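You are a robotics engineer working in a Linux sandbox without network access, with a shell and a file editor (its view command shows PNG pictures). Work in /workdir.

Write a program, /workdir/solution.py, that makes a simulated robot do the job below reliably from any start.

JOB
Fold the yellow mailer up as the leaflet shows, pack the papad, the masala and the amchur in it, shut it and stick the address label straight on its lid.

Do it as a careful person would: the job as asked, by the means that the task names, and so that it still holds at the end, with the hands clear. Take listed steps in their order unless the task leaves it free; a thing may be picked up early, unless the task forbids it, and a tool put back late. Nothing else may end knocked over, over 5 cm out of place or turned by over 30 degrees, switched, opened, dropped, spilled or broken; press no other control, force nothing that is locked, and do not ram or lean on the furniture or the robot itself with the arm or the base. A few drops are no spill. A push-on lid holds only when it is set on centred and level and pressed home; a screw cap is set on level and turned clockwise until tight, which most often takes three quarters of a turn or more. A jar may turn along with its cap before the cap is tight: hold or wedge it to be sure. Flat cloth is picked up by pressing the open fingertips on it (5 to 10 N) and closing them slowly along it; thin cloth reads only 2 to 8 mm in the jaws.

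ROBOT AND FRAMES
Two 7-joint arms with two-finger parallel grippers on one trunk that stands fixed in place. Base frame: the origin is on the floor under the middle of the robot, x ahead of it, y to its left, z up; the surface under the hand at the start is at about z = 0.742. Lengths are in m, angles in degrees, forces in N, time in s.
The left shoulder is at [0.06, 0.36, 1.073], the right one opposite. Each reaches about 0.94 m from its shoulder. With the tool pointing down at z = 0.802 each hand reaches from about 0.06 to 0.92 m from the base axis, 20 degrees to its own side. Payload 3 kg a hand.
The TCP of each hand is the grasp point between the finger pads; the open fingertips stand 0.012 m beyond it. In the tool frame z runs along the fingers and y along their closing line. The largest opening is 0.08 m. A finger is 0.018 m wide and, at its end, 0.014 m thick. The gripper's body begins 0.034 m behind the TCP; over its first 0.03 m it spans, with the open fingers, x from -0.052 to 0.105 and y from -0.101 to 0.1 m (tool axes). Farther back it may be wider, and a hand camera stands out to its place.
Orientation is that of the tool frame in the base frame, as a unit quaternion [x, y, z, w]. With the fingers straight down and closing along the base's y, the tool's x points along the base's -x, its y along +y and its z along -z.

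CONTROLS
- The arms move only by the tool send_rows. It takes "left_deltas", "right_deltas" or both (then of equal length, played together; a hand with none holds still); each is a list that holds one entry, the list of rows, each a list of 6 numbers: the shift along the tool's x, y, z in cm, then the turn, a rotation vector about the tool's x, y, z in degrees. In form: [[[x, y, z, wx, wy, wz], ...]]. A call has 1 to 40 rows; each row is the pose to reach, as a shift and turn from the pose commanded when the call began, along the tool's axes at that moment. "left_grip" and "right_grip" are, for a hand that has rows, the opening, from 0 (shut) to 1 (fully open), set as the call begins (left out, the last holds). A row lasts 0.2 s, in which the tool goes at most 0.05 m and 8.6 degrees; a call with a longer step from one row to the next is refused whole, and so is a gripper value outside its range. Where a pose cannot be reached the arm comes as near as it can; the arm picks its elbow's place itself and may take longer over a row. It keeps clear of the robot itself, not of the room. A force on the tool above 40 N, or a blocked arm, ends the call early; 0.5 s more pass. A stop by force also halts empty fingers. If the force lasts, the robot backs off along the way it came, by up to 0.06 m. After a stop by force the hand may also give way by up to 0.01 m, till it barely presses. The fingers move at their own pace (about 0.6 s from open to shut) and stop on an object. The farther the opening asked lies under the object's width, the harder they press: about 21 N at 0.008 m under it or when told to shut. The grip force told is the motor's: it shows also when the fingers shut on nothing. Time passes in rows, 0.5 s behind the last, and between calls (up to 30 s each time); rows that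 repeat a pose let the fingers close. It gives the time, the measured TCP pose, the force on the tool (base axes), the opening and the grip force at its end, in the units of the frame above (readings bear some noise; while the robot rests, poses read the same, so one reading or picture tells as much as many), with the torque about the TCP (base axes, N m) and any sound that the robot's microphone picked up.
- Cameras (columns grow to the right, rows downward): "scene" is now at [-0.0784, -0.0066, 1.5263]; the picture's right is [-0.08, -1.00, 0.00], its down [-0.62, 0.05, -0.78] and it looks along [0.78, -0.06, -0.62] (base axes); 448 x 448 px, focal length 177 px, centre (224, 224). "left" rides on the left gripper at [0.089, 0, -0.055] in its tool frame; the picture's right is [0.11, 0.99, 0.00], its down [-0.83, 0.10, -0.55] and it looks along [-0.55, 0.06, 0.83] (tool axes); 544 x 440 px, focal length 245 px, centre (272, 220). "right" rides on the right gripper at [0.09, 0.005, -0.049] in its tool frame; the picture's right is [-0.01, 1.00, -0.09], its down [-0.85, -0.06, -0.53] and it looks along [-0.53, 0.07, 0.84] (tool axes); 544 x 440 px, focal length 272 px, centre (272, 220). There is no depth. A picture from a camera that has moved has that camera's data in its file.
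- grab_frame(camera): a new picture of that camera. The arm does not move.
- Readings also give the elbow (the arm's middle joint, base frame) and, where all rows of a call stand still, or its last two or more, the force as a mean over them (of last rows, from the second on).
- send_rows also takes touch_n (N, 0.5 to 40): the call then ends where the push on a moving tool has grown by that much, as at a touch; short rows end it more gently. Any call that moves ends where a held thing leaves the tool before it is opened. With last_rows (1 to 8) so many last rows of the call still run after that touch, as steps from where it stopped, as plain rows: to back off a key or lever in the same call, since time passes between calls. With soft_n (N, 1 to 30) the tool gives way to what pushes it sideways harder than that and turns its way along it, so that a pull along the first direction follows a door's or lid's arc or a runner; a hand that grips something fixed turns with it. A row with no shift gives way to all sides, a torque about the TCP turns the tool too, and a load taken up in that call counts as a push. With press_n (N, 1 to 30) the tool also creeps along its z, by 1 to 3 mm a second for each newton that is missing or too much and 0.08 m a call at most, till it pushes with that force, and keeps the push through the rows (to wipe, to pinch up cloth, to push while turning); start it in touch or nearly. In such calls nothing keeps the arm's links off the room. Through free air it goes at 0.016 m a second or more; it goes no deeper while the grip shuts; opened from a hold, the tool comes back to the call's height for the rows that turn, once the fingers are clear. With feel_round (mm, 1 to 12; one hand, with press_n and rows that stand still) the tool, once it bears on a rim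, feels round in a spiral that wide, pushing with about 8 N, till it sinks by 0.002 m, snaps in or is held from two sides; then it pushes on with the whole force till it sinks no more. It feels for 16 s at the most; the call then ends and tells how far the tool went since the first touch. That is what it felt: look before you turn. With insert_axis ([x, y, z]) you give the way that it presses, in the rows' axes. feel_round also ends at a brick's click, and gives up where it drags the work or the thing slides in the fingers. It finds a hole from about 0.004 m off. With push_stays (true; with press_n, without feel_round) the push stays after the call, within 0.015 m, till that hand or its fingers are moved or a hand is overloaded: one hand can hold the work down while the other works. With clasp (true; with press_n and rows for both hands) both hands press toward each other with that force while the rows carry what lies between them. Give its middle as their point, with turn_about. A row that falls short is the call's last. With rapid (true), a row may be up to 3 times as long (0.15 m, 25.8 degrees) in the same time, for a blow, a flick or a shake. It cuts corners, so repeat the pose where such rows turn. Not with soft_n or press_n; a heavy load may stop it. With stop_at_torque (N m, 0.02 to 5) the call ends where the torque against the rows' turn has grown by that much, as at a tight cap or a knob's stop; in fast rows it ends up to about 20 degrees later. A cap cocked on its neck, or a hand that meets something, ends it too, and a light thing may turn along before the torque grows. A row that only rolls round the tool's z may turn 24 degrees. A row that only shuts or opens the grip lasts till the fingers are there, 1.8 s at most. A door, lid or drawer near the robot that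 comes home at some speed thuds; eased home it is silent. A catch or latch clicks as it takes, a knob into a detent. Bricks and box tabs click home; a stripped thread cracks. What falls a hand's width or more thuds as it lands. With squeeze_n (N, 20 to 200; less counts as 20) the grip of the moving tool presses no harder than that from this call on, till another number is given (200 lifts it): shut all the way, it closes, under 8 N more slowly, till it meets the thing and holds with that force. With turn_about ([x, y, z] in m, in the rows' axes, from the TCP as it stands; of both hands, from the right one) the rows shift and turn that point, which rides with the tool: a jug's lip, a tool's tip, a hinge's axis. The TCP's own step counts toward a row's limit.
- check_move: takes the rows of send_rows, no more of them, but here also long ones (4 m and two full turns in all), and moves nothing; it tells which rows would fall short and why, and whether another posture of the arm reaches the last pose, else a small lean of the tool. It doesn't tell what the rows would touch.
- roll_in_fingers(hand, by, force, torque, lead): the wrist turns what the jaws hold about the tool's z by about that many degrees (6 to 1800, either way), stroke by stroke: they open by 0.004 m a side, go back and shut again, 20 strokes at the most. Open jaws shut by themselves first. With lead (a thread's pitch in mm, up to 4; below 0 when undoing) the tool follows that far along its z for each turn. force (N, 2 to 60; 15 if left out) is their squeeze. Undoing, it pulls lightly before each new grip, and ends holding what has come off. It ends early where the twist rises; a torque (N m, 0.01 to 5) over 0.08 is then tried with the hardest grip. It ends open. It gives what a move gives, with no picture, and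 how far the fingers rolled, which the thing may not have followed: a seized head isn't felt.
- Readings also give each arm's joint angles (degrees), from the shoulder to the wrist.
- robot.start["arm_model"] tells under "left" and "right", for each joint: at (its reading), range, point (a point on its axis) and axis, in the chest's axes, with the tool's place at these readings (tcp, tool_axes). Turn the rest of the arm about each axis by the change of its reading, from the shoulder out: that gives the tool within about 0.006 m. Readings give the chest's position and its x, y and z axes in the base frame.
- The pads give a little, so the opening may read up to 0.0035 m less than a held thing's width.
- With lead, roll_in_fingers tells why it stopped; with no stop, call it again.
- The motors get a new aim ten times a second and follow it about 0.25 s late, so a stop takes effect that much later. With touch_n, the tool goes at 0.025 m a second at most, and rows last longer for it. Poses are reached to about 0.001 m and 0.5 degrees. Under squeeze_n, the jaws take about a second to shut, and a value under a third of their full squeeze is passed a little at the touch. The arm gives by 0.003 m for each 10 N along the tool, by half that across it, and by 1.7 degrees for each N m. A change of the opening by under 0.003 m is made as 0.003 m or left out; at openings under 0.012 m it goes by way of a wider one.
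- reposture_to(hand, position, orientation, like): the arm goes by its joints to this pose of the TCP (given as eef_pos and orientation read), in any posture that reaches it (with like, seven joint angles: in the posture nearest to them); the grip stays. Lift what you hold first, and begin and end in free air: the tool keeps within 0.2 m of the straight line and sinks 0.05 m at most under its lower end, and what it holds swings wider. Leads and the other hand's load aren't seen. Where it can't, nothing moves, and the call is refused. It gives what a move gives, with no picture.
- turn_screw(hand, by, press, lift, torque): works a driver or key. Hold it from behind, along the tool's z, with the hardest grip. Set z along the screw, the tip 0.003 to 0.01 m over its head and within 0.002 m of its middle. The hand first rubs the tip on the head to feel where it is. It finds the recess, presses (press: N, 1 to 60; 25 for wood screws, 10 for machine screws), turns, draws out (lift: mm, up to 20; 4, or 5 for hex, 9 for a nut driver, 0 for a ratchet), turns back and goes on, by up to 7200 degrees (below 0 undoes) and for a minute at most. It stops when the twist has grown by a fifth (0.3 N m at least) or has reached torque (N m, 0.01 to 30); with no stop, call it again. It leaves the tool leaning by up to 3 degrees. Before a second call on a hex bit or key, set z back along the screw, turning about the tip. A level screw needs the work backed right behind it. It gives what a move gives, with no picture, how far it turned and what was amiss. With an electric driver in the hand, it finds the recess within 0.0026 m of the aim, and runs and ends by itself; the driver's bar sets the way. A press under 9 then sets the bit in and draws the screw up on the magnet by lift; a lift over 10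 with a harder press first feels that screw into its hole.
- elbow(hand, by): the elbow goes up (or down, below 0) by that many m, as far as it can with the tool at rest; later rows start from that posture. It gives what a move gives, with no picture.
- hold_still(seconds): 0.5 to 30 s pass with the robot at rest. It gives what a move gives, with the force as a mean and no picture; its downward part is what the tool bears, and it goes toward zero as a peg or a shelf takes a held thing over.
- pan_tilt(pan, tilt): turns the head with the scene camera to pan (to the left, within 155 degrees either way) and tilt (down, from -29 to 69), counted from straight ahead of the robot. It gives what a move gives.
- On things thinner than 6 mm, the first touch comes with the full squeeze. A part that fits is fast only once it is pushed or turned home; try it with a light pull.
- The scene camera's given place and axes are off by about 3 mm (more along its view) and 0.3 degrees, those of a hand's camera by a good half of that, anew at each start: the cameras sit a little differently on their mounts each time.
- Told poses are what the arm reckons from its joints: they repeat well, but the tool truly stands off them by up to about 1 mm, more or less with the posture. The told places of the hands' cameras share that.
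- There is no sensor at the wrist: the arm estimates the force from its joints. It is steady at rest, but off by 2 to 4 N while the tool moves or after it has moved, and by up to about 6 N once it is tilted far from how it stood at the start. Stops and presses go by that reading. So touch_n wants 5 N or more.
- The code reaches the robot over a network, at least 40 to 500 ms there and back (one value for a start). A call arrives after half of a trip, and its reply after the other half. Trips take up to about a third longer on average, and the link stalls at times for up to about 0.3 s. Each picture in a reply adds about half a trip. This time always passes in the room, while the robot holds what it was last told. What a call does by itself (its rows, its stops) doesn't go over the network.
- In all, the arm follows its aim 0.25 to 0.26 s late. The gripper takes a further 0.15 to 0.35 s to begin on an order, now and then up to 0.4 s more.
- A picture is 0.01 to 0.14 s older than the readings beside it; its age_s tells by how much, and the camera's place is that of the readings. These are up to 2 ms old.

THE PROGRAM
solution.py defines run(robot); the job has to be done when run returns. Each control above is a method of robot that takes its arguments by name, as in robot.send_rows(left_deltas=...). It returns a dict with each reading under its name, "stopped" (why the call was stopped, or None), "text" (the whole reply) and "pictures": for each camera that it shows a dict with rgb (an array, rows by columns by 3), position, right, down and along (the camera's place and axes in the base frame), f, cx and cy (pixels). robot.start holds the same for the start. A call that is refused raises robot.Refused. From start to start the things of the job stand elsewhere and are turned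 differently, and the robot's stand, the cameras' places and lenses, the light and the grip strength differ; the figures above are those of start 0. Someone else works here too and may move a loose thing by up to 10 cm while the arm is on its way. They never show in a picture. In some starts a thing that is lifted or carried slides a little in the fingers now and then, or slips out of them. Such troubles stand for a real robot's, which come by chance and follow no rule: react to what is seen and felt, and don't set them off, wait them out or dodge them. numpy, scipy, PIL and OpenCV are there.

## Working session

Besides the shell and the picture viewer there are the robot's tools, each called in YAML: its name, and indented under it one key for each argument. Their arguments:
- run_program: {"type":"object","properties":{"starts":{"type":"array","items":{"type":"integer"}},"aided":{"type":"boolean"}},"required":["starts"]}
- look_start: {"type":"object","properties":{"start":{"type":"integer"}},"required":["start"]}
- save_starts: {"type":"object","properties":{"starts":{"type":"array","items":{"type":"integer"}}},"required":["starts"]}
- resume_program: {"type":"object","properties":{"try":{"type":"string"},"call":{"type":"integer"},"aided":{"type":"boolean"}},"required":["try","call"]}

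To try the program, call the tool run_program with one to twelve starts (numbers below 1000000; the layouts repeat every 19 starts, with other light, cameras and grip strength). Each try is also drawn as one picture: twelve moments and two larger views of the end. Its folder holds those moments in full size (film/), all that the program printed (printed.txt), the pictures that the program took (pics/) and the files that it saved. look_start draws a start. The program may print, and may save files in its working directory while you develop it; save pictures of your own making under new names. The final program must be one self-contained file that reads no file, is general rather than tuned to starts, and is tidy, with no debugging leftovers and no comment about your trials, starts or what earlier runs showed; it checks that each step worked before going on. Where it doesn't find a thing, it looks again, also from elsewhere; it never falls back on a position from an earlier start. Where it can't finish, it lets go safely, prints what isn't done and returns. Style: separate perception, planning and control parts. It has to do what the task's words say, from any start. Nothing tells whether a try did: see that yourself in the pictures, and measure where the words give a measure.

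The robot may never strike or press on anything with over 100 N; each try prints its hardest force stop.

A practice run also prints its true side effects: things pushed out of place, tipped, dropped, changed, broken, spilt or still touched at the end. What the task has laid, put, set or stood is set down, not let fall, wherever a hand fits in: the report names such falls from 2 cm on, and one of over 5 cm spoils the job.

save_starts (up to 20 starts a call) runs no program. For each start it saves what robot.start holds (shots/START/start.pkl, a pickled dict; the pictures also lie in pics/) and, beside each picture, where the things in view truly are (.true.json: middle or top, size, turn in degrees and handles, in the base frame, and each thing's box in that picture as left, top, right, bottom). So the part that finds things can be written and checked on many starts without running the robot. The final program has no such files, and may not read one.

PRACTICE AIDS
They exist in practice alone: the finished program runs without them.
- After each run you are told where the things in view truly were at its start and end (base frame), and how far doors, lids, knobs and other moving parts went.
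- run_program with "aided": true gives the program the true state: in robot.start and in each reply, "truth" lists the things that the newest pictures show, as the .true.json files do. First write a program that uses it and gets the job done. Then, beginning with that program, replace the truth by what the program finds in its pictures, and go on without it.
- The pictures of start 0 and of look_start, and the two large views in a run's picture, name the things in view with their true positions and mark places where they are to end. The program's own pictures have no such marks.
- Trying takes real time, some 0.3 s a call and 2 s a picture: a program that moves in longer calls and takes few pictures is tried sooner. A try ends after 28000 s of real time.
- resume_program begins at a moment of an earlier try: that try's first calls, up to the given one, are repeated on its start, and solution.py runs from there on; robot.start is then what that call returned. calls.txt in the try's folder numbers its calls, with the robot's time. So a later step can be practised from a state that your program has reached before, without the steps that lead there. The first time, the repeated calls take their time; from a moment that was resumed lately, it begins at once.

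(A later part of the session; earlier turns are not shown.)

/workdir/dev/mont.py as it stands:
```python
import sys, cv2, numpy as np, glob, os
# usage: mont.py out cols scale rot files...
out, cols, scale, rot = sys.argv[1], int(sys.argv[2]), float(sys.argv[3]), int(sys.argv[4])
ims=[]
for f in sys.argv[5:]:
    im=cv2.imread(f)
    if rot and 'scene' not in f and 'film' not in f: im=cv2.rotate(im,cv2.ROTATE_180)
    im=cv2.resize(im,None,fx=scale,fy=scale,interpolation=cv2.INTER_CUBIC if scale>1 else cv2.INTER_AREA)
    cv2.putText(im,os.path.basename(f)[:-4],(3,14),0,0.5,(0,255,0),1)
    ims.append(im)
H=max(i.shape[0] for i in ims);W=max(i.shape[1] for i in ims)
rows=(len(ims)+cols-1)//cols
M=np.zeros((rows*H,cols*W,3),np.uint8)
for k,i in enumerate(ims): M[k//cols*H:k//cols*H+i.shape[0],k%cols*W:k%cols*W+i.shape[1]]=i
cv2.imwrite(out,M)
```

```bash
cd /workdir && ls dev && cat dev/base.py && cat dev/seq.py && cat dev/x.py && cat dev/mk.sh dev/last.sh
```

```text
base.py
clear.py
dry.py
e1.py
e2.py
e3.py
fitc.py
fitc2.py
kin.py
last.sh
mk.sh
model.py
mont.py
opt_ear.py
opt_ear2.py
raw.py
seq.py
seq1.py
seq2.py
x.py
import math, json, time
import numpy as np
import cv2
from scipy.spatial.transform import Rotation as Rot

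def unit(v):
    v = np.asarray(v, float)
    return v / np.linalg.norm(v)
def rz(d): return Rot.from_rotvec([0, 0, math.radians(d)]).as_matrix()
def cs(d): return math.cos(math.radians(d)), math.sin(math.radians(d))
DOWN = np.diag([-1., 1., -1.])
TIP = 0.0127
HANDS = ('left', 'right')
SIDE = {'left': 1, 'right': -1}

def ori(q):
    """q: x, y, z, yaw, lean_x, lean_y"""
    return Rot.from_rotvec(np.radians([-q[5], q[4], 0])).as_matrix() @ rz(q[3]) @ DOWN

def to_q(p, R, near):
    up = -R[:, 2]
    h = math.hypot(up[0], up[1]); a = math.degrees(math.atan2(h, up[2]))
    l = up[:2] / max(h, 1e-9) * a
    M = Rot.from_rotvec(np.radians([-l[1], l[0], 0])).as_matrix().T @ R @ DOWN
    y = math.degrees(math.atan2(M[1, 0], M[0, 0]))
    return np.array([*p, y + 360 * round((near - y) / 360), *l])

def log(*a):
    with open('log.txt', 'a') as f: print(*a, file=f)

def eased(far, ang, step, turn):
    n = 1
    while True:
        i = np.arange(n)
        size = np.minimum(0.006 + 0.011 * np.minimum(i + 0.6, n - 1 - i), min(step, turn * max(far, 1e-6) / max(ang, 1e-6)))
        if n == 1: size = np.minimum(0.012, [min(step, turn * max(far, 1e-6) / max(ang, 1e-6))])
        if size.sum() >= max(far, 1e-6) * (1 - 1e-6): return np.cumsum(size) / size.sum()
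        n += 1

class Bot:
    def __init__(s, robot):
        s.r = robot; s.last = robot.start
        if 'left_eef_pos' not in s.last: s.last = robot.hold_still(seconds=0.5)
        s.cmd = {h: s.meas(h) for h in HANDS}
        s.T = {}; s.n = -1; s.A = {}; s.note()
        if type(robot).__name__=='Fake': robot.bot = s; robot.env = globals()
    def meas(s, h):
        p = np.array(s.last[h + '_eef_pos']); R = Rot.from_quat(s.last[h + '_orientation']).as_matrix()
        az = math.degrees(math.atan2(p[1] - 0.36 * SIDE[h], p[0] - 0.06))
        return to_q(p, R, az + SIDE[h] * s.last[h + '_joint angles'][6])
    def force(s, h): return np.array(s.last[h + '_force'])
    def note(s):
        s.n += 1; s.fresh = set()
        with open('raw.jsonl', 'a') as f: f.write(json.dumps({k: v for k, v in s.last.items() if k not in ('pictures', 'text')}) + '\n')
        for t in s.last.get('truth', []):
            k = t['name'].replace('yellow mailer ', ''); s.T[k] = t; s.fresh.add(k)
        for k, v in s.last.items():
            if not (k.startswith(('left_', 'right_', 'chest', 'head', 'stop', 'hardest')) or 'joints allow' in k or k in ('text', 'time', 'truth', 'pictures', 'arm_model')): log('  ##', k.replace('out of reach, approached as far as the arm can',''), v)
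    def box(s):
        if hasattr(s,'O') and type(s.r).__name__=='Fake': return
        m = s.T['yellow mailer']
        s.O = np.array([*m['centre'][:2], s.O[2] if hasattr(s,'O') else m['foot_top_z'][0]]); s.yaw = m['yaw']
        s.B = rz(s.yaw)
        s.L, s.W = m['size'][:2]
    def P(s, u, v, z, xdir=-90, lean=(0, 0), off=(0, 0, 0)):
        """off: tool-frame offset from the fingertip centre; lean: (toward +u, toward +v) degrees"""
        l = s.B[:2, :2] @ np.array(lean, float)
        q = np.array([0, 0, 0, xdir + s.yaw + 180, *l], float)
        q[:3] = s.O + s.B @ np.array([u, v, z]) - ori(q) @ (np.array(off) + [0, 0, TIP])
        return q
    def G(s, p, z, x, near=-90, off=(0, 0, 0)):
        z = unit(z); x = unit(np.array(x, float) - z * (z @ x)); R = s.B @ np.column_stack([x, np.cross(z, x), z])
        return to_q(s.O + s.B @ np.array(p) - R @ (np.array(off) + [0, 0, TIP]), R, near + s.yaw + 180)
    def st(s, tag='', hands='lr'):
        o = f'[{s.n}] {tag}'
        for h in HANDS:
            if h[0] in hands:
                q = s.meas(h)
                o += f' {h[0]}:' + ','.join(f'{x*1000:.1f}' for x in s.B.T @ (q[:3] + ori(q)[:, 2] * TIP - s.O)) + ' F' + ','.join(f'{x:.1f}' for x in s.B.T @ s.force(h)) + f" w{s.last[h+'_gripper_width']*1000:.0f}"
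        m = s.T['yellow mailer']
        o += ' M' + ('' if 'yellow mailer' in s.fresh else '~') + ','.join(f'{x*1000:.0f}' for x in s.B.T @ (np.array(m['centre']) - s.O)) + f" y{m['yaw']-s.yaw:.0f} t{m.get('tilt')} |"
        for k, t in sorted(s.T.items()):
            if 'now' in t and abs(t['now']) > 1.5:
                o += ' ' + ''.join(w[0] for w in k.replace(' wall','').split()) + (f"={t['now']:.0f}" if k in s.fresh else '?')
        log(o)
    def pic(s, c):
        r = s.r.grab_frame(camera=c)
        keep = s.last; s.last = dict(truth=r.get('truth', [])); s.note(); s.last = keep
        return r['pictures'][c]
    def rows(s, h, poses):
        q0 = s.cmd[h]; R0 = ori(q0)
        return [[*map(float, R0.T @ (q[:3] - q0[:3]) * 100), *map(float, np.degrees(Rot.from_matrix(R0.T @ ori(q)).as_rotvec()))] for q in poses]
    def move(s, left=None, right=None, step=0.04, turn=8.0, grip=None, hold=0, **kw):
        ways = {h: np.atleast_2d(w) for h, w in (('left', left), ('right', right)) if w is not None}
        n = max(len(w) for w in ways.values())
        dense = {h: [] for h in ways}
        prev = {h: s.cmd[h] for h in ways}
        for i in range(n):
            tgt = {h: w[min(i, len(w) - 1)] for h, w in ways.items()}
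            far = max(np.linalg.norm((tgt[h] - prev[h])[:3]) for h in ways)
            ang = max(abs((tgt[h] - prev[h])[3]) + np.linalg.norm((tgt[h] - prev[h])[4:]) for h in ways)
            for h in ways: dense[h] += [prev[h] + (tgt[h] - prev[h]) * t for t in eased(far, ang, step, turn)]
            prev = tgt
        for h in ways: dense[h] += [dense[h][-1]] * hold
        N = len(next(iter(dense.values())))
        i = 0
        while i < N:
            j = min(N, i + 40)
            for h in ways:
                for m in range(i, j):
                    if np.abs(dense[h][m] - s.cmd[h])[3:].sum() > 150: j = m; break
            a = dict(kw)
            for h in ways:
                a[h + '_deltas'] = [s.rows(h, dense[h][i:j])]
                if grip and h in grip: a[h + '_grip'] = float(grip[h])
            s.last = s.r.send_rows(**a)
            for h in ways: s.cmd[h] = dense[h][j - 1]
            s.note()
            if s.last['stopped']:
                log('STOP', s.last['stopped'][8:150])
                for h in HANDS: s.cmd[h] = s.meas(h)
                break
            short = [h for h in ways if any(k.startswith(h + ' hand out of reach') for k in s.last)]
            for h in short: s.cmd[h] = s.meas(h)
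            if short: break
            i = j
        return s.last
    def rel(s, h, u=0, v=0, z=0):
        q = s.cmd[h].copy(); q[:3] += s.B @ [u, v, z]; return q
def chk(b,tag,items):
    if type(b.r).__name__=='Fake':
        import clear,types; clear.report(types.SimpleNamespace(**globals()),b,tag,items)
def sync(b,*hs):
    for h in hs: b.cmd[h]=b.meas(h)
def park(h): return np.array([0.58,0.28*SIDE[h],0.98,0,0,0.])
def wait(b,t):
    b.last=b.r.hold_still(seconds=t); b.note(); b.st(f'wait{t}','')
def go(b,h,way,grip=None,**k): return b.move(**{h:way},grip=None if grip is None else {h:grip},**k)
def up(q,z):
    q=q.copy(); q[2]+=z; return q
def hold(b,h,q,grip,F=18,over=0.08):
    """q: touching pose"""
    go(b,h,[up(q,over),up(q,0.004)],grip)
    go(b,h,up(q,-F/3000),step=0.0015); b.st('hold',h[0])
def unhold(b,h,z=0.09): go(b,h,up(b.cmd[h],z))
def drag(b,x,y,yaw,rho=0.09,d=None):
    if d is None: d=-90-(b.yaw+yaw)/2
    c,sn=cs(d)
    Q=lambda z: {h:b.P(-SIDE[h]*rho*c,-SIDE[h]*rho*sn,z,d-90-90*SIDE[h],(-SIDE[h]*10*c,-SIDE[h]*10*sn)) for h in HANDS}
    b.move(**Q(0.09),grip={h:0.1 for h in HANDS}); b.move(**Q(0.008)); b.move(**Q(0.0015),step=0.0015)
    O=b.O.copy(); y0=b.yaw; way=[]
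    for t in np.linspace(0,1,9)[1:]:
        b.O[:2]=O[:2]+t*(np.array([x,y])-O[:2]); b.yaw=y0+t*(yaw-y0); b.B=rz(b.yaw); way.append(Q(0.0015))
    b.move(**{h:[w[h] for w in way] for h in HANDS},step=0.012,turn=6); b.st('dragged')
    b.move(**Q(0.09)); b.box()
def dwell(b,t=11):
    b.last=b.r.hold_still(seconds=t); b.note()
def feel_edge(b,h,pose):
    way=unit(pose(0.01)[:3]-pose(0)[:3]); last=-0.007
    for d in (0.0025,0.005,0.0075):
        go(b,h,[pose(x) for x in np.arange(d,last+1e-4,-0.0025)[::-1]]); last=d
        at=(b.meas(h)-pose(0))[:3]@way; b.st(f'edge {at*1000:.1f}',h[0])
        if d-at>0.0015: break
    return 0 if type(b.r).__name__=='Fake' else at-0.0003
def pry(b,h,hinge,out,R,xdir,sgn,bite,top=35):
    """hinge: (u,v) under the contact; out: unit (u,v) from hinge to the edge; sgn: which finger"""
    hinge,out=np.array(hinge),np.array(out,float); off=(0,sgn*0.054,0)
    def arc(a,r=R,z=0):
        c,s=cs(a); return b.P(*(hinge+out*(r*c+0.0015*s)),0.0015+r*s-0.0015*c+z,xdir,-out,off)
    go(b,h,[arc(0,R+0.007,z) for z in (0.04,0.004,0.001,-0.002)],1); b.st('touch',h[0])
    z=b.meas(h)[2]-arc(0)[2]+0.0002
    R-=feel_edge(b,h,lambda d: arc(0,R-d,z))
    k=0.055/R
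    go(b,h,[arc(a,R-bite,z) for a in (2*k,6*k,*np.arange(12*k,top,7*k),top)]); b.st('pried')
    go(b,h,[arc(a,R-bite*(a/top),z) for a in (top-8,top-16,top-24)]+[arc(top-24,R+0.02,z)]); b.st('off','')
def swing(b,hinge,out,R,xdir,sgn,a,lean=(0,0),h0=0.012,w=0.08):
    hinge,out=np.array(hinge),np.array(out,float); c,s=cs(a)
    tilt=-(np.array(lean)@out)
    r,hh=(R,min(h0,max(0,R*s-0.001))) if a<=90+tilt else (R-h0,0)
    return b.P(*(hinge+out*(r*c+0.0015*s-0.0025*max(c,0))),0.0015+r*s-0.0015*c,xdir,np.array(lean)-out,(0,sgn*(w/2+0.014),-hh))
def front(b):
    P=b.P; R=b.H-0.0015; hv=-b.W/2
    hold(b,'left',P(-0.035,0.015,0.0045,-90,(0,15)),1); go(b,'left',b.rel('left',v=-0.003))
    go(b,'right',P(0.1,-0.22,0.1,0))
    pry(b,'right',(0.035,hv),(0,-1),R,0,-1,0.0038)
    go(b,'left',up(b.cmd['left'],0.015)); b.box()
    hold(b,'left',P(-0.075,0.015,0.0045,-90,(0,15)),1,over=0.01); go(b,'left',b.rel('left',v=-0.003))
    S=lambda a: swing(b,(0.06,hv),(0,-1),R,0,-1,a,(np.clip((a-10)/4,0,15),0))
    q=S(5); q[:3]+=b.B@[0,-0.008,0]
    go(b,'right',q,step=0.01)
    go(b,'right',[S(a) for a in range(5,146,5)]); dwell(b); b.st('front')
    go(b,'right',[S(a) for a in range(140,49,-10)]); b.st('rel','')
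    go(b,'right',b.rel('right',u=0.15,v=-0.02,z=0.08)); b.box()
def back(b):
    P=b.P; w=b.L/2-0.011; d=b.W-0.0033-0.0075-0.02/3; R=b.H+d; hinge=(-w-0.02,b.W/2)
    go(b,'left',[up(b.cmd['left'],0.07),P(-0.2,0.15,0.1,-161)])
    hold(b,'right',P(0.05,-0.012,0.003,-90,(0,3)),1)
    pry(b,'left',hinge,(0,1),R,-161,-1,0.003,top=38)
    def S(a,l=None):
        c,s=cs(a); h=np.interp(a,(50,80),(0.005,0.014)); r=R
        if a>90: h,r=0,R-0.014
        if l is None: l=np.clip((a-10)*0.6,0,15)
        return P(hinge[0],hinge[1]+r*c+0.0015*s-0.002*max(c,0),max(0.001,0.0015+r*s-0.0015*c-h),-161-min(19,a/4),(-np.clip(a-8,0,25),l-1),(0,-0.054,0))
    q=S(2); q[:3]+=b.B@[0,0.008,0]
    go(b,'left',[q]+[S(a) for a in range(2,87,4)]); b.st('back')
    go(b,'left',[S(a) for a in range(82,17,-8)]); b.st('rel','')
    go(b,'right',[up(b.cmd['right'],0.02),P(0.19,-0.005,0.03),P(0.19,0,0.08)]); b.box()
    hold(b,'right',P(b.L/2+0.085,0,0.004,0,(10,0)),0.85,16)
    go(b,'left',[S(a) for a in range(22,151,4)]); dwell(b); b.st('over')
    go(b,'left',[S(a) for a in range(146,57,-8)]); b.st('rel','')
    go(b,'left',b.rel('left',u=-0.08,v=0.01)); b.st('','')
    unhold(b,'right')
def need(b,k,lo):
    if type(b.r).__name__!='Fake' and k in b.fresh and b.T[k]['now']<lo: raise RuntimeError(k)
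def ear(b,h,t):
    s=-SIDE[h]; ear=0.45*b.W; sg='-+'[s>0]; wall=('front','back')[t>0]; e=b.L/2-0.0033
    def E(a,out=0):
        c,sn=cs(np.interp(a,(-12,15),(80,87))); along=np.array([0,t*c,sn]); inward=np.array([0,-t*sn,c]); side=np.array([s,0,0.])
        c,sn=cs(a); d=side*c+inward*sn; n=-side*sn+inward*c; ov=0.012
        p=np.array([s*(e+out),t*b.W/2,0.0015])-n*0.0015+along*(0.69*b.H-0.0135-t*0.0025)+d*(ear-(0 if a<90 else ov))
        xd=-90+s*t*np.interp(a,(15,55),(35,0)); l=0 if t<0 else np.interp(a,(15,55),(30,22))
        return b.P(*p,xd,l*np.array(cs(xd)),(-t*(0.009-(ov if a<90 else 0)),s*0.054,-0.002))
    go(b,h,[up(E(-12,0.045),0.025),E(-12)],1)
    b.A[wall+' ear'+sg]=None
    for p in ((-5,2,9,17,25),(32,39,46,53,61),(70,80,90,100,110,120,130,140)):
        go(b,h,[E(a) for a in p]); b.st(f'ear{p[-1]:.0f}',h[0])
    dwell(b,8)
    go(b,h,[E(a) for a in range(126,65,-12)]); b.st('rel',''); need(b,f'{h} {wall} ear',72)
    b.A[wall+' ear'+sg]=80
    go(b,h,b.rel(h,u=s*0.07,z=0.01))
def hold_floor(b,h):
    s=-SIDE[h]; Q=lambda v,z: b.P(s*(b.L/2+0.026),b.W/2-0.047+v,z,-90)
    go(b,h,[Q(-0.012,0.075),Q(-0.008,0.015),Q(0,0.007)],1); go(b,h,Q(0,0.003-25/3000),step=0.0015); b.st('hold',h[0])
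def prop_back(b,h):
    s=-SIDE[h]; Q=lambda u,v: b.P(s*(b.L/2+b.H-0.032+u),b.W/2+v,b.H+0.06,-90,(s*20,0),(0.009,s*0.054,0))
    go(b,h,[up(b.cmd[h],0.025),Q(0.04,-0.06),Q(0.04,0.04),Q(0,0.04)]); go(b,h,Q(0,0.005),step=0.006); b.st('prop',h[0])
    return [Q(0,0.025),Q(0.04,0.025),Q(0.04,-0.06)]
def hold_panel(b,h):
    hold(b,h,b.P(-SIDE[h]*(b.L/2+0.086),0,0.003,-90-SIDE[h]*70),0.8,25,0.07)
def bear(b,h,F):
    for _ in range(6):
        f=b.force(h)[2]
        if f>0.8*F: break
        go(b,h,up(b.cmd[h],-max(0.0025,(F-f)/3000)),step=0.002); b.st('bear',h[0])
        if type(b.r).__name__=='Fake': break
def hold_wall(b,h,u,v0=-0.007):
    s=-SIDE[h]; Q=lambda v,z: b.P(s*u,-b.W/2+v,b.H+z,-90+s*30,(s*16,-10),(0,s*0.04,0))
    go(b,h,[Q(v0,0.03),Q(v0,0.005)],1)
    bear(b,h,6)
    go(b,h,b.rel(h,v=0.0025),step=0.002); bear(b,h,20)
def side(b,h):
    s=-SIDE[h]; a0=b.L/2; V=-0.015; H=b.H; R=H-0.002; n='-+'[s>0]; w=0.044
    def S(lo,be,hh=0,d=0,l=-1,dz=0,V=-0.022):
        ch=lo+be; c,sn=cs(ch); y=w/2+0.014
        p=np.array([a0,0.0015])+H*np.array(cs(lo))+TOP*np.array(cs(lo+be*0.5))+0.0015*np.array([sn,-c])
        if ch<=90-l: r,k=R,hh
        elif ch<=180-l: r,k=R-hh,0
        else: r,k,y=R-hh-0.014,0,w/2
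        p+=r*np.array([c,sn])
        return b.P(s*(p[0]-d),V,p[1]+dz,-90,(s*l,0),(0,s*y,-k))
    def line(*pts):
        out=[]
        for p,q in zip(pts,pts[1:]):
            out+=list(np.linspace(p,q,max(1,int(math.ceil((abs(q[0]-p[0])*1.5+abs(q[1]-p[1]))/9)))+1)[1:])
        chk(b,'side',[(S(*x),w,{'front':90,'back':83,'lid':4,'front ear'+n:90,'back ear'+n:90,'outer'+n:x[0],'top'+n:x[1]/2,'inner'+n:x[1]/2}) for x in out])
        return out
    go(b,h,[S(0,0,0,-0.007,dz=z) for z in (0.04,0.004,0.001,-0.002)],w/0.08); b.st('touch',h[0])
    dz=b.meas(h)[2]-S(0,0)[2]+0.0002
    a0-=feel_edge(b,h,lambda d: S(0,0,0,d,dz=dz))
    k=0.013
    go(b,h,[S(*x,dz=dz) for x in line((0,0,0,0.003),(0,2,0,0.003),(0,6,0,0.003),(0,25,0.001,0.003),(0,40,0.002,0.0025))+line((0,40,0.002,0.0025,-1),(0,56,0.004,0.0015,14),(0,78,k,0,16))]); b.st('p78')
    go(b,h,[S(*x) for x in line((0,78,k,0,16),(45,76,k,0,14))]); b.st('lo45',h[0])
    go(b,h,[S(*x) for x in line((45,76,k,0,14),(90,76,k,0,8))]); b.st('lo90',h[0])
    go(b,h,[S(*x) for x in line((90,76,k,0,8),(90,90,0.011,0,0))]); b.st('be90',h[0])
    go(b,h,[S(*x) for x in line((90,90,0.011,0,0),(90,115,0.007,0,0))]); b.st('be115',h[0])
    go(b,h,[S(*x) for x in line((90,115,0.007,0,0),(90,140,-0.002,0,0))]); b.st('be140',h[0])
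    go(b,h,b.P(s*(a0+0.0025-0.014),-0.022,H-0.032),0.35,step=0.002,hold=2); b.st('w28',h[0])
    return a0
def sure(b,h,q,g,**k):
    for _ in range(2):
        if not go(b,h,q,g,**k)['stopped']: break
def lock(b,h,a0):
    s=-SIDE[h]; H=b.H
    Q=lambda z,l,u: b.P(u,-0.022,H+z,-90,(-s*l,0),(0,0,-0.047))
    sure(b,h,Q(0.013,0,s*(a0-0.0033)),0,step=0.002,hold=3); b.st('pinch',h[0])
    u=(b.B.T@(b.meas(h)[:3]-b.O))[0]
    sure(b,h,Q(0.013,0,u),0.17,hold=2)
    for l in (7,9,11):
        sure(b,h,[Q(0.003,l-7,u),Q(0.003,l,u)],None,step=0.002,turn=2); b.st('lean',h[0])
        sure(b,h,Q(-0.007,l,u),None,step=0.002,hold=2); b.st('press',h[0])
        if 'heard' in b.last or type(b.r).__name__=='Fake': break
    sure(b,h,Q(0.006,0,u),0.45); go(b,h,Q(0.075,0,u)); b.st('free',h[0])
def shift(b,h,x,y,yaw):
    s=-SIDE[h]; Q=lambda z: b.P(s*0.035,-b.W/2-0.13*z,z,-90+s*90,(0,-7.5))
    go(b,h,[Q(0.085),Q(b.H-0.028)],0.45); go(b,h,b.cmd[h],0,hold=2); b.st('wall',h[0])
    O=b.O.copy(); y0=b.yaw; way=[]
    for t in np.linspace(0,1,3)[1:]:
        b.O[:2]=O[:2]+t*(np.array([x,y])-O[:2]); b.yaw=y0+t*(yaw-y0); b.B=rz(b.yaw); way.append(Q(b.H-0.028))
    go(b,h,way,step=0.015,turn=6); sure(b,h,b.cmd[h],0.45,hold=2); go(b,h,Q(0.085)); b.st('moved',h[0]); b.box()
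def run(robot):
    b = Bot(robot); b.box(); b.H=0.056; b.O[2]=0.7377; P=b.P
    b.move(left=park('left'),right=park('right'))
    drag(b,0.51,0.03,-50); go(b,'right',park('right'))
    b.A['front']=None; front(b); b.A.update(front=82,back=None); back(b)
    rest(b)
def rest(b):
    P=b.P; b.A.update(front=82,back=82,lid=4)
    b.move(left=P(-0.2,-0.01,0.08),right=P(0.24,-0.03,0.08))
    hold_floor(b,'left'); b.box(); ear(b,'right',1)
    go(b,'left',[b.rel('left',v=-0.008,z=0.015),b.rel('left',v=-0.012,z=0.09)]); b.box(); hold_wall(b,'left',0.03); ear(b,'right',-1)
    hold_panel(b,'right'); go(b,'left',[up(b.cmd['left'],0.03),P(-0.24,-0.01,0.08)]); b.box()
    ear(b,'left',1); ear(b,'left',-1); unhold(b,'right',0.1); sides(b)
def sides(b):
    for h,o in (('left','right'),('right','left')):
        n='-+'[h=='right']
        b.box(); hold_wall(b,o,b.L/2-0.028); b.box(); b.A.update({'outer'+n:None,'front':85})
        a0=side(b,h); need(b,h+' outer wall',80)
        if h=='left': away=prop_back(b,o)
        else: go(b,o,[up(b.cmd[o],0.03),b.P(SIDE[h]*0.24,-0.022,0.1)])
        lock(b,h,a0); need(b,h+' wall top',75)
        if h=='left': go(b,o,away)
        b.A.update({k+n:90 for k in ('outer','top','inner','front ear','back ear')})
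def run(robot):
    b = Bot(robot); b.box(); b.H=0.056; b.O[2]=0.7377; P=b.P
    rest(b)
#!/bin/bash
cd /workdir; cat dev/base.py dev/model.py dev/seq.py $X > solution.py; [ -n "$1" ] && python3 dev/dry.py "$@"; true
#!/bin/bash
cd /workdir; R=$(ls -d runs/* | tail -1); echo $R; sed "s/ [a-z]*?//g" $R/log.txt; F=$(ls $R/pics/*.png | grep -v 000_); [ -n "$F" ] && python3 dev/mont.py tmp/a.png ${1:-3} ${2:-1} 1 $F
```

resume_program:
  try: "runs/033_start3"
  call: 48
  aided: true

```text
start 3: the program crashed; ended at 346 s after 70 calls; force stops 0; side effects: none; picture: runs/049_start3/film.png
truly, at the start (base frame, m): yellow mailer middle [0.543, 0.049, 0.739], turned -89.0 degrees; papad middle [0.458, 0.416, 0.747], turned 4.0 degrees; yellow mailer inside top [0.547, 0.049, 0.74], turned -89.0 degrees; masala middle [0.639, 0.458, 0.747], turned 0.0 degrees; amchur middle [0.612, 0.359, 0.747], turned 178.0 degrees; address label middle [0.703, -0.347, 0.813], turned -51.0 degrees; yellow mailer right inner wall middle [0.546, -0.129, 0.739], turned to -0.0 degrees (shut 90.0, open 0.0); yellow mailer right wall top middle [0.546, -0.098, 0.739], turned to -0.0 degrees (shut 90.0, open 0.0); yellow mailer right outer wall middle [0.545, -0.067, 0.739], turned to -0.0 degrees (shut 90.0, open 0.0); yellow mailer right back ear middle [0.624, -0.058, 0.739], turned to 0.0 degrees (shut 90.0, open 0.0); yellow mailer right front ear middle [0.466, -0.06, 0.739], turned to -0.0 degrees (shut 90.0, open 0.0); yellow mailer right lid wing middle [0.705, -0.046, 0.739], turned to 0.0 degrees (shut 90.0, open 0.0); yellow mailer back wall middle [0.624, 0.05, 0.739], turned to -0.0 degrees (shut 90.0, open 0.0); yellow mailer front wall middle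 [0.463, 0.048, 0.739], turned to 0.0 degrees (shut 90.0, open 0.0); yellow mailer lid middle [0.703, 0.052, 0.739], turned to -0.0 degrees (shut 90.0, open 0.0); label feeder middle [0.738, -0.319, 0.775], turned -51.0 degrees
truly, at the end (base frame, m): yellow mailer middle [0.531, 0.005, 0.739], turned -88.0 degrees; papad middle [0.458, 0.416, 0.747], turned 4.0 degrees; yellow mailer inside top [0.535, 0.005, 0.74], turned -88.0 degrees; masala middle [0.639, 0.458, 0.747], turned 0.0 degrees; amchur middle [0.612, 0.359, 0.747], turned 178.0 degrees; address label middle [0.703, -0.347, 0.813], turned -51.0 degrees; yellow mailer left wall top middle [0.528, 0.09, 0.796], turned to 70.2 degrees (shut 90.0, open 0.0); yellow mailer left front ear middle [0.494, 0.089, 0.768], turned to 89.5 degrees (shut 90.0, open 0.0); yellow mailer left inner wall middle [0.528, 0.087, 0.77], turned to 108.7 degrees (shut 90.0, open 0.0); yellow mailer left outer wall middle [0.528, 0.094, 0.767], turned to 89.8 degrees (shut 90.0, open 0.0); yellow mailer right lid wing middle [0.595, -0.09, 0.846], turned to 1.5 degrees (shut 90.0, open 0.0); yellow mailer left back ear middle [0.561, 0.091, 0.768], turned to 89.5 degrees (shut 90.0, open 0.0); yellow mailer left lid wing middle [0.59, 0.104, 0.846], turned to -1.4 degrees (shut 90.0, open 0.0); yellow mailer front wall middle [0.474, 0.003, 0.766], turned to 82.5 degrees (shut 90.0, open 0.0); yellow mailer lid middle [0.593, 0.007, 0.846], turned to 3.8 degrees (shut 90.0, open 0.0); yellow mailer right back ear middle [0.567, -0.083, 0.768], turned to 80.0 degrees (shut 90.0, open 0.0)
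truly, parts that move: yellow mailer right inner wall turns from 90 (shut) to 0 (open) degrees: -0 at the start, -0 to 0.2 on the way, 0.1 at the end; yellow mailer right wall top turns from 90 (shut) to 0 (open) degrees: -0 at the start, -0.2 to -0 on the way, -0.2 at the end; yellow mailer right outer wall turns from 90 (shut) to 0 (open) degrees: -0 at the start, -0 to 0.1 on the way, 0.1 at the end; yellow mailer right back ear turns from 90 (shut) to 0 (open) degrees: 0 at the start, -1.2 to 136.3 on the way, 80 at the end; yellow mailer right front ear turns from 90 (shut) to 0 (open) degrees: -0 at the start, -1.1 to 139.9 on the way, 82.5 at the end; yellow mailer right lid wing turns from 90 (shut) to 0 (open) degrees: 0 at the start, 0 to 7.9 on the way, 1.5 at the end; yellow mailer back wall turns from 90 (shut) to 0 (open) degrees: -0 at the start, -0 to 86.2 on the way, 83.2 at the end; yellow mailer front wall turns from 90 (shut) to 0 (open) degrees: 0 at the start, 0 to 86.5 on the way, 82.5 at the end
Traceback (most recent call last):
  File "solution.py", line 365, in run
    rest(b)
    ~~~~^^^
  File "solution.py", line 352, in rest
    ear(b,'left',1); ear(b,'left',-1); unhold(b,'right',0.1); sides(b)
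                                                              ~~~~~^^^
  File "solution.py", line 360, in sides
    lock(b,h,a0); need(b,h+' wall top',75)
                  ~~~~^^^^^^^^^^^^^^^^^^^^
  File "solution.py", line 254, in need
    if type(b.r).__name__!='Fake' and k in b.fresh and b.T[k]['now']<lo: raise RuntimeError(k)
                                                                         ^^^^^^^^^^^^^^^^^^^^^
RuntimeError: left wall top
```

```bash
cd /workdir && dev/last.sh
```

```text
runs/049_start3
[3] hold l:-114.7,5.0,2.8 F-4.9,-7.8,20.6 w80 M0,0,1 y0 t0 | b=76 f=82
[5] ear25 r:176.4,61.8,25.7 F2.2,0.2,4.8 w80 M0,1,1 y0 t0 | b=85 rbe=27
[6] ear61 r:163.5,16.7,25.8 F0.6,-0.3,1.6 w80 M0,1,1 y0 t0 | rbe=62
[7] ear140 r:113.2,22.1,19.9 F0.4,0.9,2.2 w80 M0,2,1 y0 t0 | rbe=136
[9] rel M0,2,1 y0 t0 | rbe=80
[13] bear l:-64.0,-40.5,53.0 F0.2,0.3,1.4 w80 M0,0,1 y0 t0 | b=80 f=82 l=3
[14] bear l:-64.2,-40.8,50.5 F0.5,-0.3,1.3 w80 M0,0,1 y0 t0 | b=80 f=82 l=3
[15] bear l:-64.1,-40.2,49.9 F-0.7,-1.3,5.5 w80 M0,0,1 y0 t0 | b=80 f=82 l=3
[17] bear l:-64.2,-36.6,49.7 F-3.2,-2.2,13.9 w80 M0,0,1 y0 t0 | b=80 f=86 l=3
[18] bear l:-63.8,-35.9,49.6 F-4.7,-2.5,18.5 w80 M0,0,1 y0 t0 | b=80 f=86 l=3
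[20] ear25 r:176.6,-63.0,28.3 F1.4,0.8,3.1 w80 M0,0,1 y0 t0 | b=80 f=86 rfe=26
[21] ear61 r:164.1,-16.6,29.5 F1.0,0.3,3.1 w80 M0,0,1 y0 t0 | b=80 f=86 rbe=80 rfe=62
[22] ear140 r:112.5,-21.4,28.4 F1.4,1.7,3.3 w80 M0,0,1 y0 t0 | f=86 rbe=80 rfe=140
[24] rel M1,-0,1 y0 t0 | b=80 f=86 rbe=80 rfe=83
[27] hold r:174.5,-0.2,2.1 F2.7,-4.1,19.2 w64 M1,-0,1 y0 t0 | b=80 f=86 rbe=80 rfe=83
[30] ear25 l:-176.7,61.4,24.5 F-2.8,-0.5,1.6 w80 M0,0,1 y0 t0 | lbe=26 rbe=80 rfe=83
[31] ear61 l:-164.4,15.8,25.6 F-0.6,-0.7,1.8 w80 M0,0,1 y0 t0 | lbe=60 rbe=80 rfe=83
[32] ear140 l:-113.1,21.6,19.5 F-1.2,-1.4,2.2 w80 M-1,3,1 y-1 t0 | b=86 lbe=134 rbe=80 rfe=83
[34] rel M-1,3,1 y-1 t0 | lbe=79 rbe=80 rfe=83
[37] ear25 l:-177.2,-62.7,28.6 F-3.2,-0.7,0.6 w80 M-1,3,1 y-1 t0 | lbe=79 lfe=22 rbe=80 rfe=83
[38] ear61 l:-164.5,-16.7,29.2 F-1.3,-0.7,1.0 w80 M0,3,1 y0 t0 | lbe=79 lfe=60 rbe=80 rfe=83
[39] ear140 l:-113.3,-22.1,28.7 F-0.4,1.4,0.3 w80 M-1,3,1 y0 t0 | f=82 lbe=79 lfe=140 rbe=80 rfe=83
[41] rel M-1,3,1 y0 t0 | lbe=79 lfe=83 rbe=80 rfe=83
[45] bear r:94.0,-39.8,53.0 F1.6,-1.6,2.3 w80 M0,0,1 y0 t0 | b=82 f=80 lfe=83 rbe=80 rfe=83
[46] bear r:93.9,-39.7,50.4 F1.3,-1.6,4.6 w80 M0,0,1 y0 t0 | b=82 f=80 lfe=83 rbe=80 rfe=83
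[47] bear r:93.9,-39.7,49.9 F2.4,-2.9,9.6 w80 M0,0,1 y0 t0 | b=82 f=80 lfe=83 rbe=80 rfe=83
[49] bear r:93.7,-35.8,49.9 F0.6,-3.4,16.2 w80 M0,0,1 y0 t0 | b=82 f=84 lfe=83 rbe=80 rfe=83
[50] touch l:-248.7,-22.1,-0.2 F-0.3,-2.9,5.2 w44 M0,0,1 y0 t0 | b=82 f=84 l=3 rbe=80 rfe=83
[51] edge 0.9 l:-240.2,-22.1,0.2 F-4.6,-0.6,2.6 w44 M0,0,1 y0 t0 | b=82 f=84 l=3 rbe=80 rfe=83
[52] p78 l:-194.3,-22.0,35.1 F-2.6,0.5,1.7 w44 r:94.1,-36.2,49.7 F1.5,-3.1,16.4 w80 M1,1,1 y0 t0 | f=83 lbe=79 lfe=83 li=56 lo=3 lt=18 rbe=80 rfe=82
[53] lo45 l:-143.8,-22.6,75.3 F-1.4,1.0,0.5 w44 M1,1,1 y-1 t0 | f=83 lbe=79 lfe=83 li=54 lo=48 lt=18 rbe=80 rfe=82
[54] lo90 l:-80.7,-22.4,69.6 F-1.7,0.9,1.5 w44 M1,2,1 y-1 t0 | f=83 lbe=90 lfe=90 li=56 lo=90 lt=19 rbe=80 rfe=82
[55] be90 l:-76.8,-22.6,65.2 F0.8,0.6,1.4 w44 M1,2,1 y-1 t0 | f=83 lbe=90 lfe=90 li=67 lo=90 lt=22 rbe=80 rfe=82
[56] be115 l:-74.2,-23.1,49.8 F-0.7,-0.3,3.5 w44 M1,2,1 y-1 t0 | f=83 lbe=90 lfe=90 li=92 lo=90 lt=23 rbe=80 rfe=82
[57] be140 l:-75.3,-22.5,29.2 F3.3,1.5,2.1 w44 M1,2,1 y-1 t0 | b=78 f=83 lbe=89 lfe=89 li=119 lo=88 lt=20 rbe=80 rfe=82
[58] w28 l:-77.0,-22.7,25.4 F2.5,0.9,4.0 w28 M0,2,1 y0 t0 | b=78 f=82 lbe=90 lfe=90 li=129 lo=90 lt=22 rbe=80 rfe=82
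[60] prop r:163.4,67.1,98.2 F0.4,0.9,1.7 w80 M-1,-3,1 y-3 t0 | b=79 f=82 lbe=90 lfe=90 li=129 lo=90 lt=21 rbe=80 rlw=6
[61] pinch l:-85.5,-23.1,22.6 F-2.4,-0.7,3.0 w9 M-1,0,2 y-1 t1 | b=79 f=82 lbe=90 lfe=90 li=123 lo=90 lt=56 rbe=80 rlw=8
[63] lean l:-89.2,-21.7,15.8 F2.3,0.1,6.3 w13 M-2,-5,1 y-4 t0 | b=80 f=82 lbe=90 lfe=90 li=121 lo=90 lt=57 rbe=80 rlw=2
[64] press l:-89.1,-21.1,15.3 F-1.8,-6.3,27.8 w13 M-2,-5,1 y-4 t0 | b=80 f=82 lbe=90 lfe=90 li=118 lo=90 lt=60 rbe=80 rlw=2
[65] lean l:-91.9,-22.0,15.4 F0.7,0.4,5.8 w12 M-4,-5,1 y-4 t0 | b=81 f=82 lbe=90 lfe=90 li=118 lo=90 lt=62 rbe=80 rlw=2
[66] press l:-91.5,-20.9,14.4 F-4.9,-6.3,29.2 w13 M-4,-4,1 y-4 t0 | b=81 f=82 lbe=90 lfe=90 li=112 lo=90 lt=67 rbe=80 rlw=2
[67] lean l:-93.1,-21.6,14.7 F1.6,-0.8,4.4 w13 M-6,-3,1 y-3 t0 | b=82 f=82 lbe=90 lfe=90 li=113 lo=90 lt=67 rbe=80 rlw=2
[68] press l:-93.1,-21.2,13.5 F-2.4,-5.0,25.1 w14 M-6,-3,1 y-3 t0 | b=82 f=82 lbe=90 lfe=90 li=103 lo=90 lt=78 rbe=80 rlw=2
[70] free l:-86.2,-22.9,84.5 F0.4,1.6,0.0 w36 M-4,-2,1 y-2 t0 | b=83 f=82 lbe=90 lfe=90 li=109 lo=90 lt=70 l=4 rbe=80ls: cannot access 'runs/049_start3/pics/*.png': No such file or directory
```

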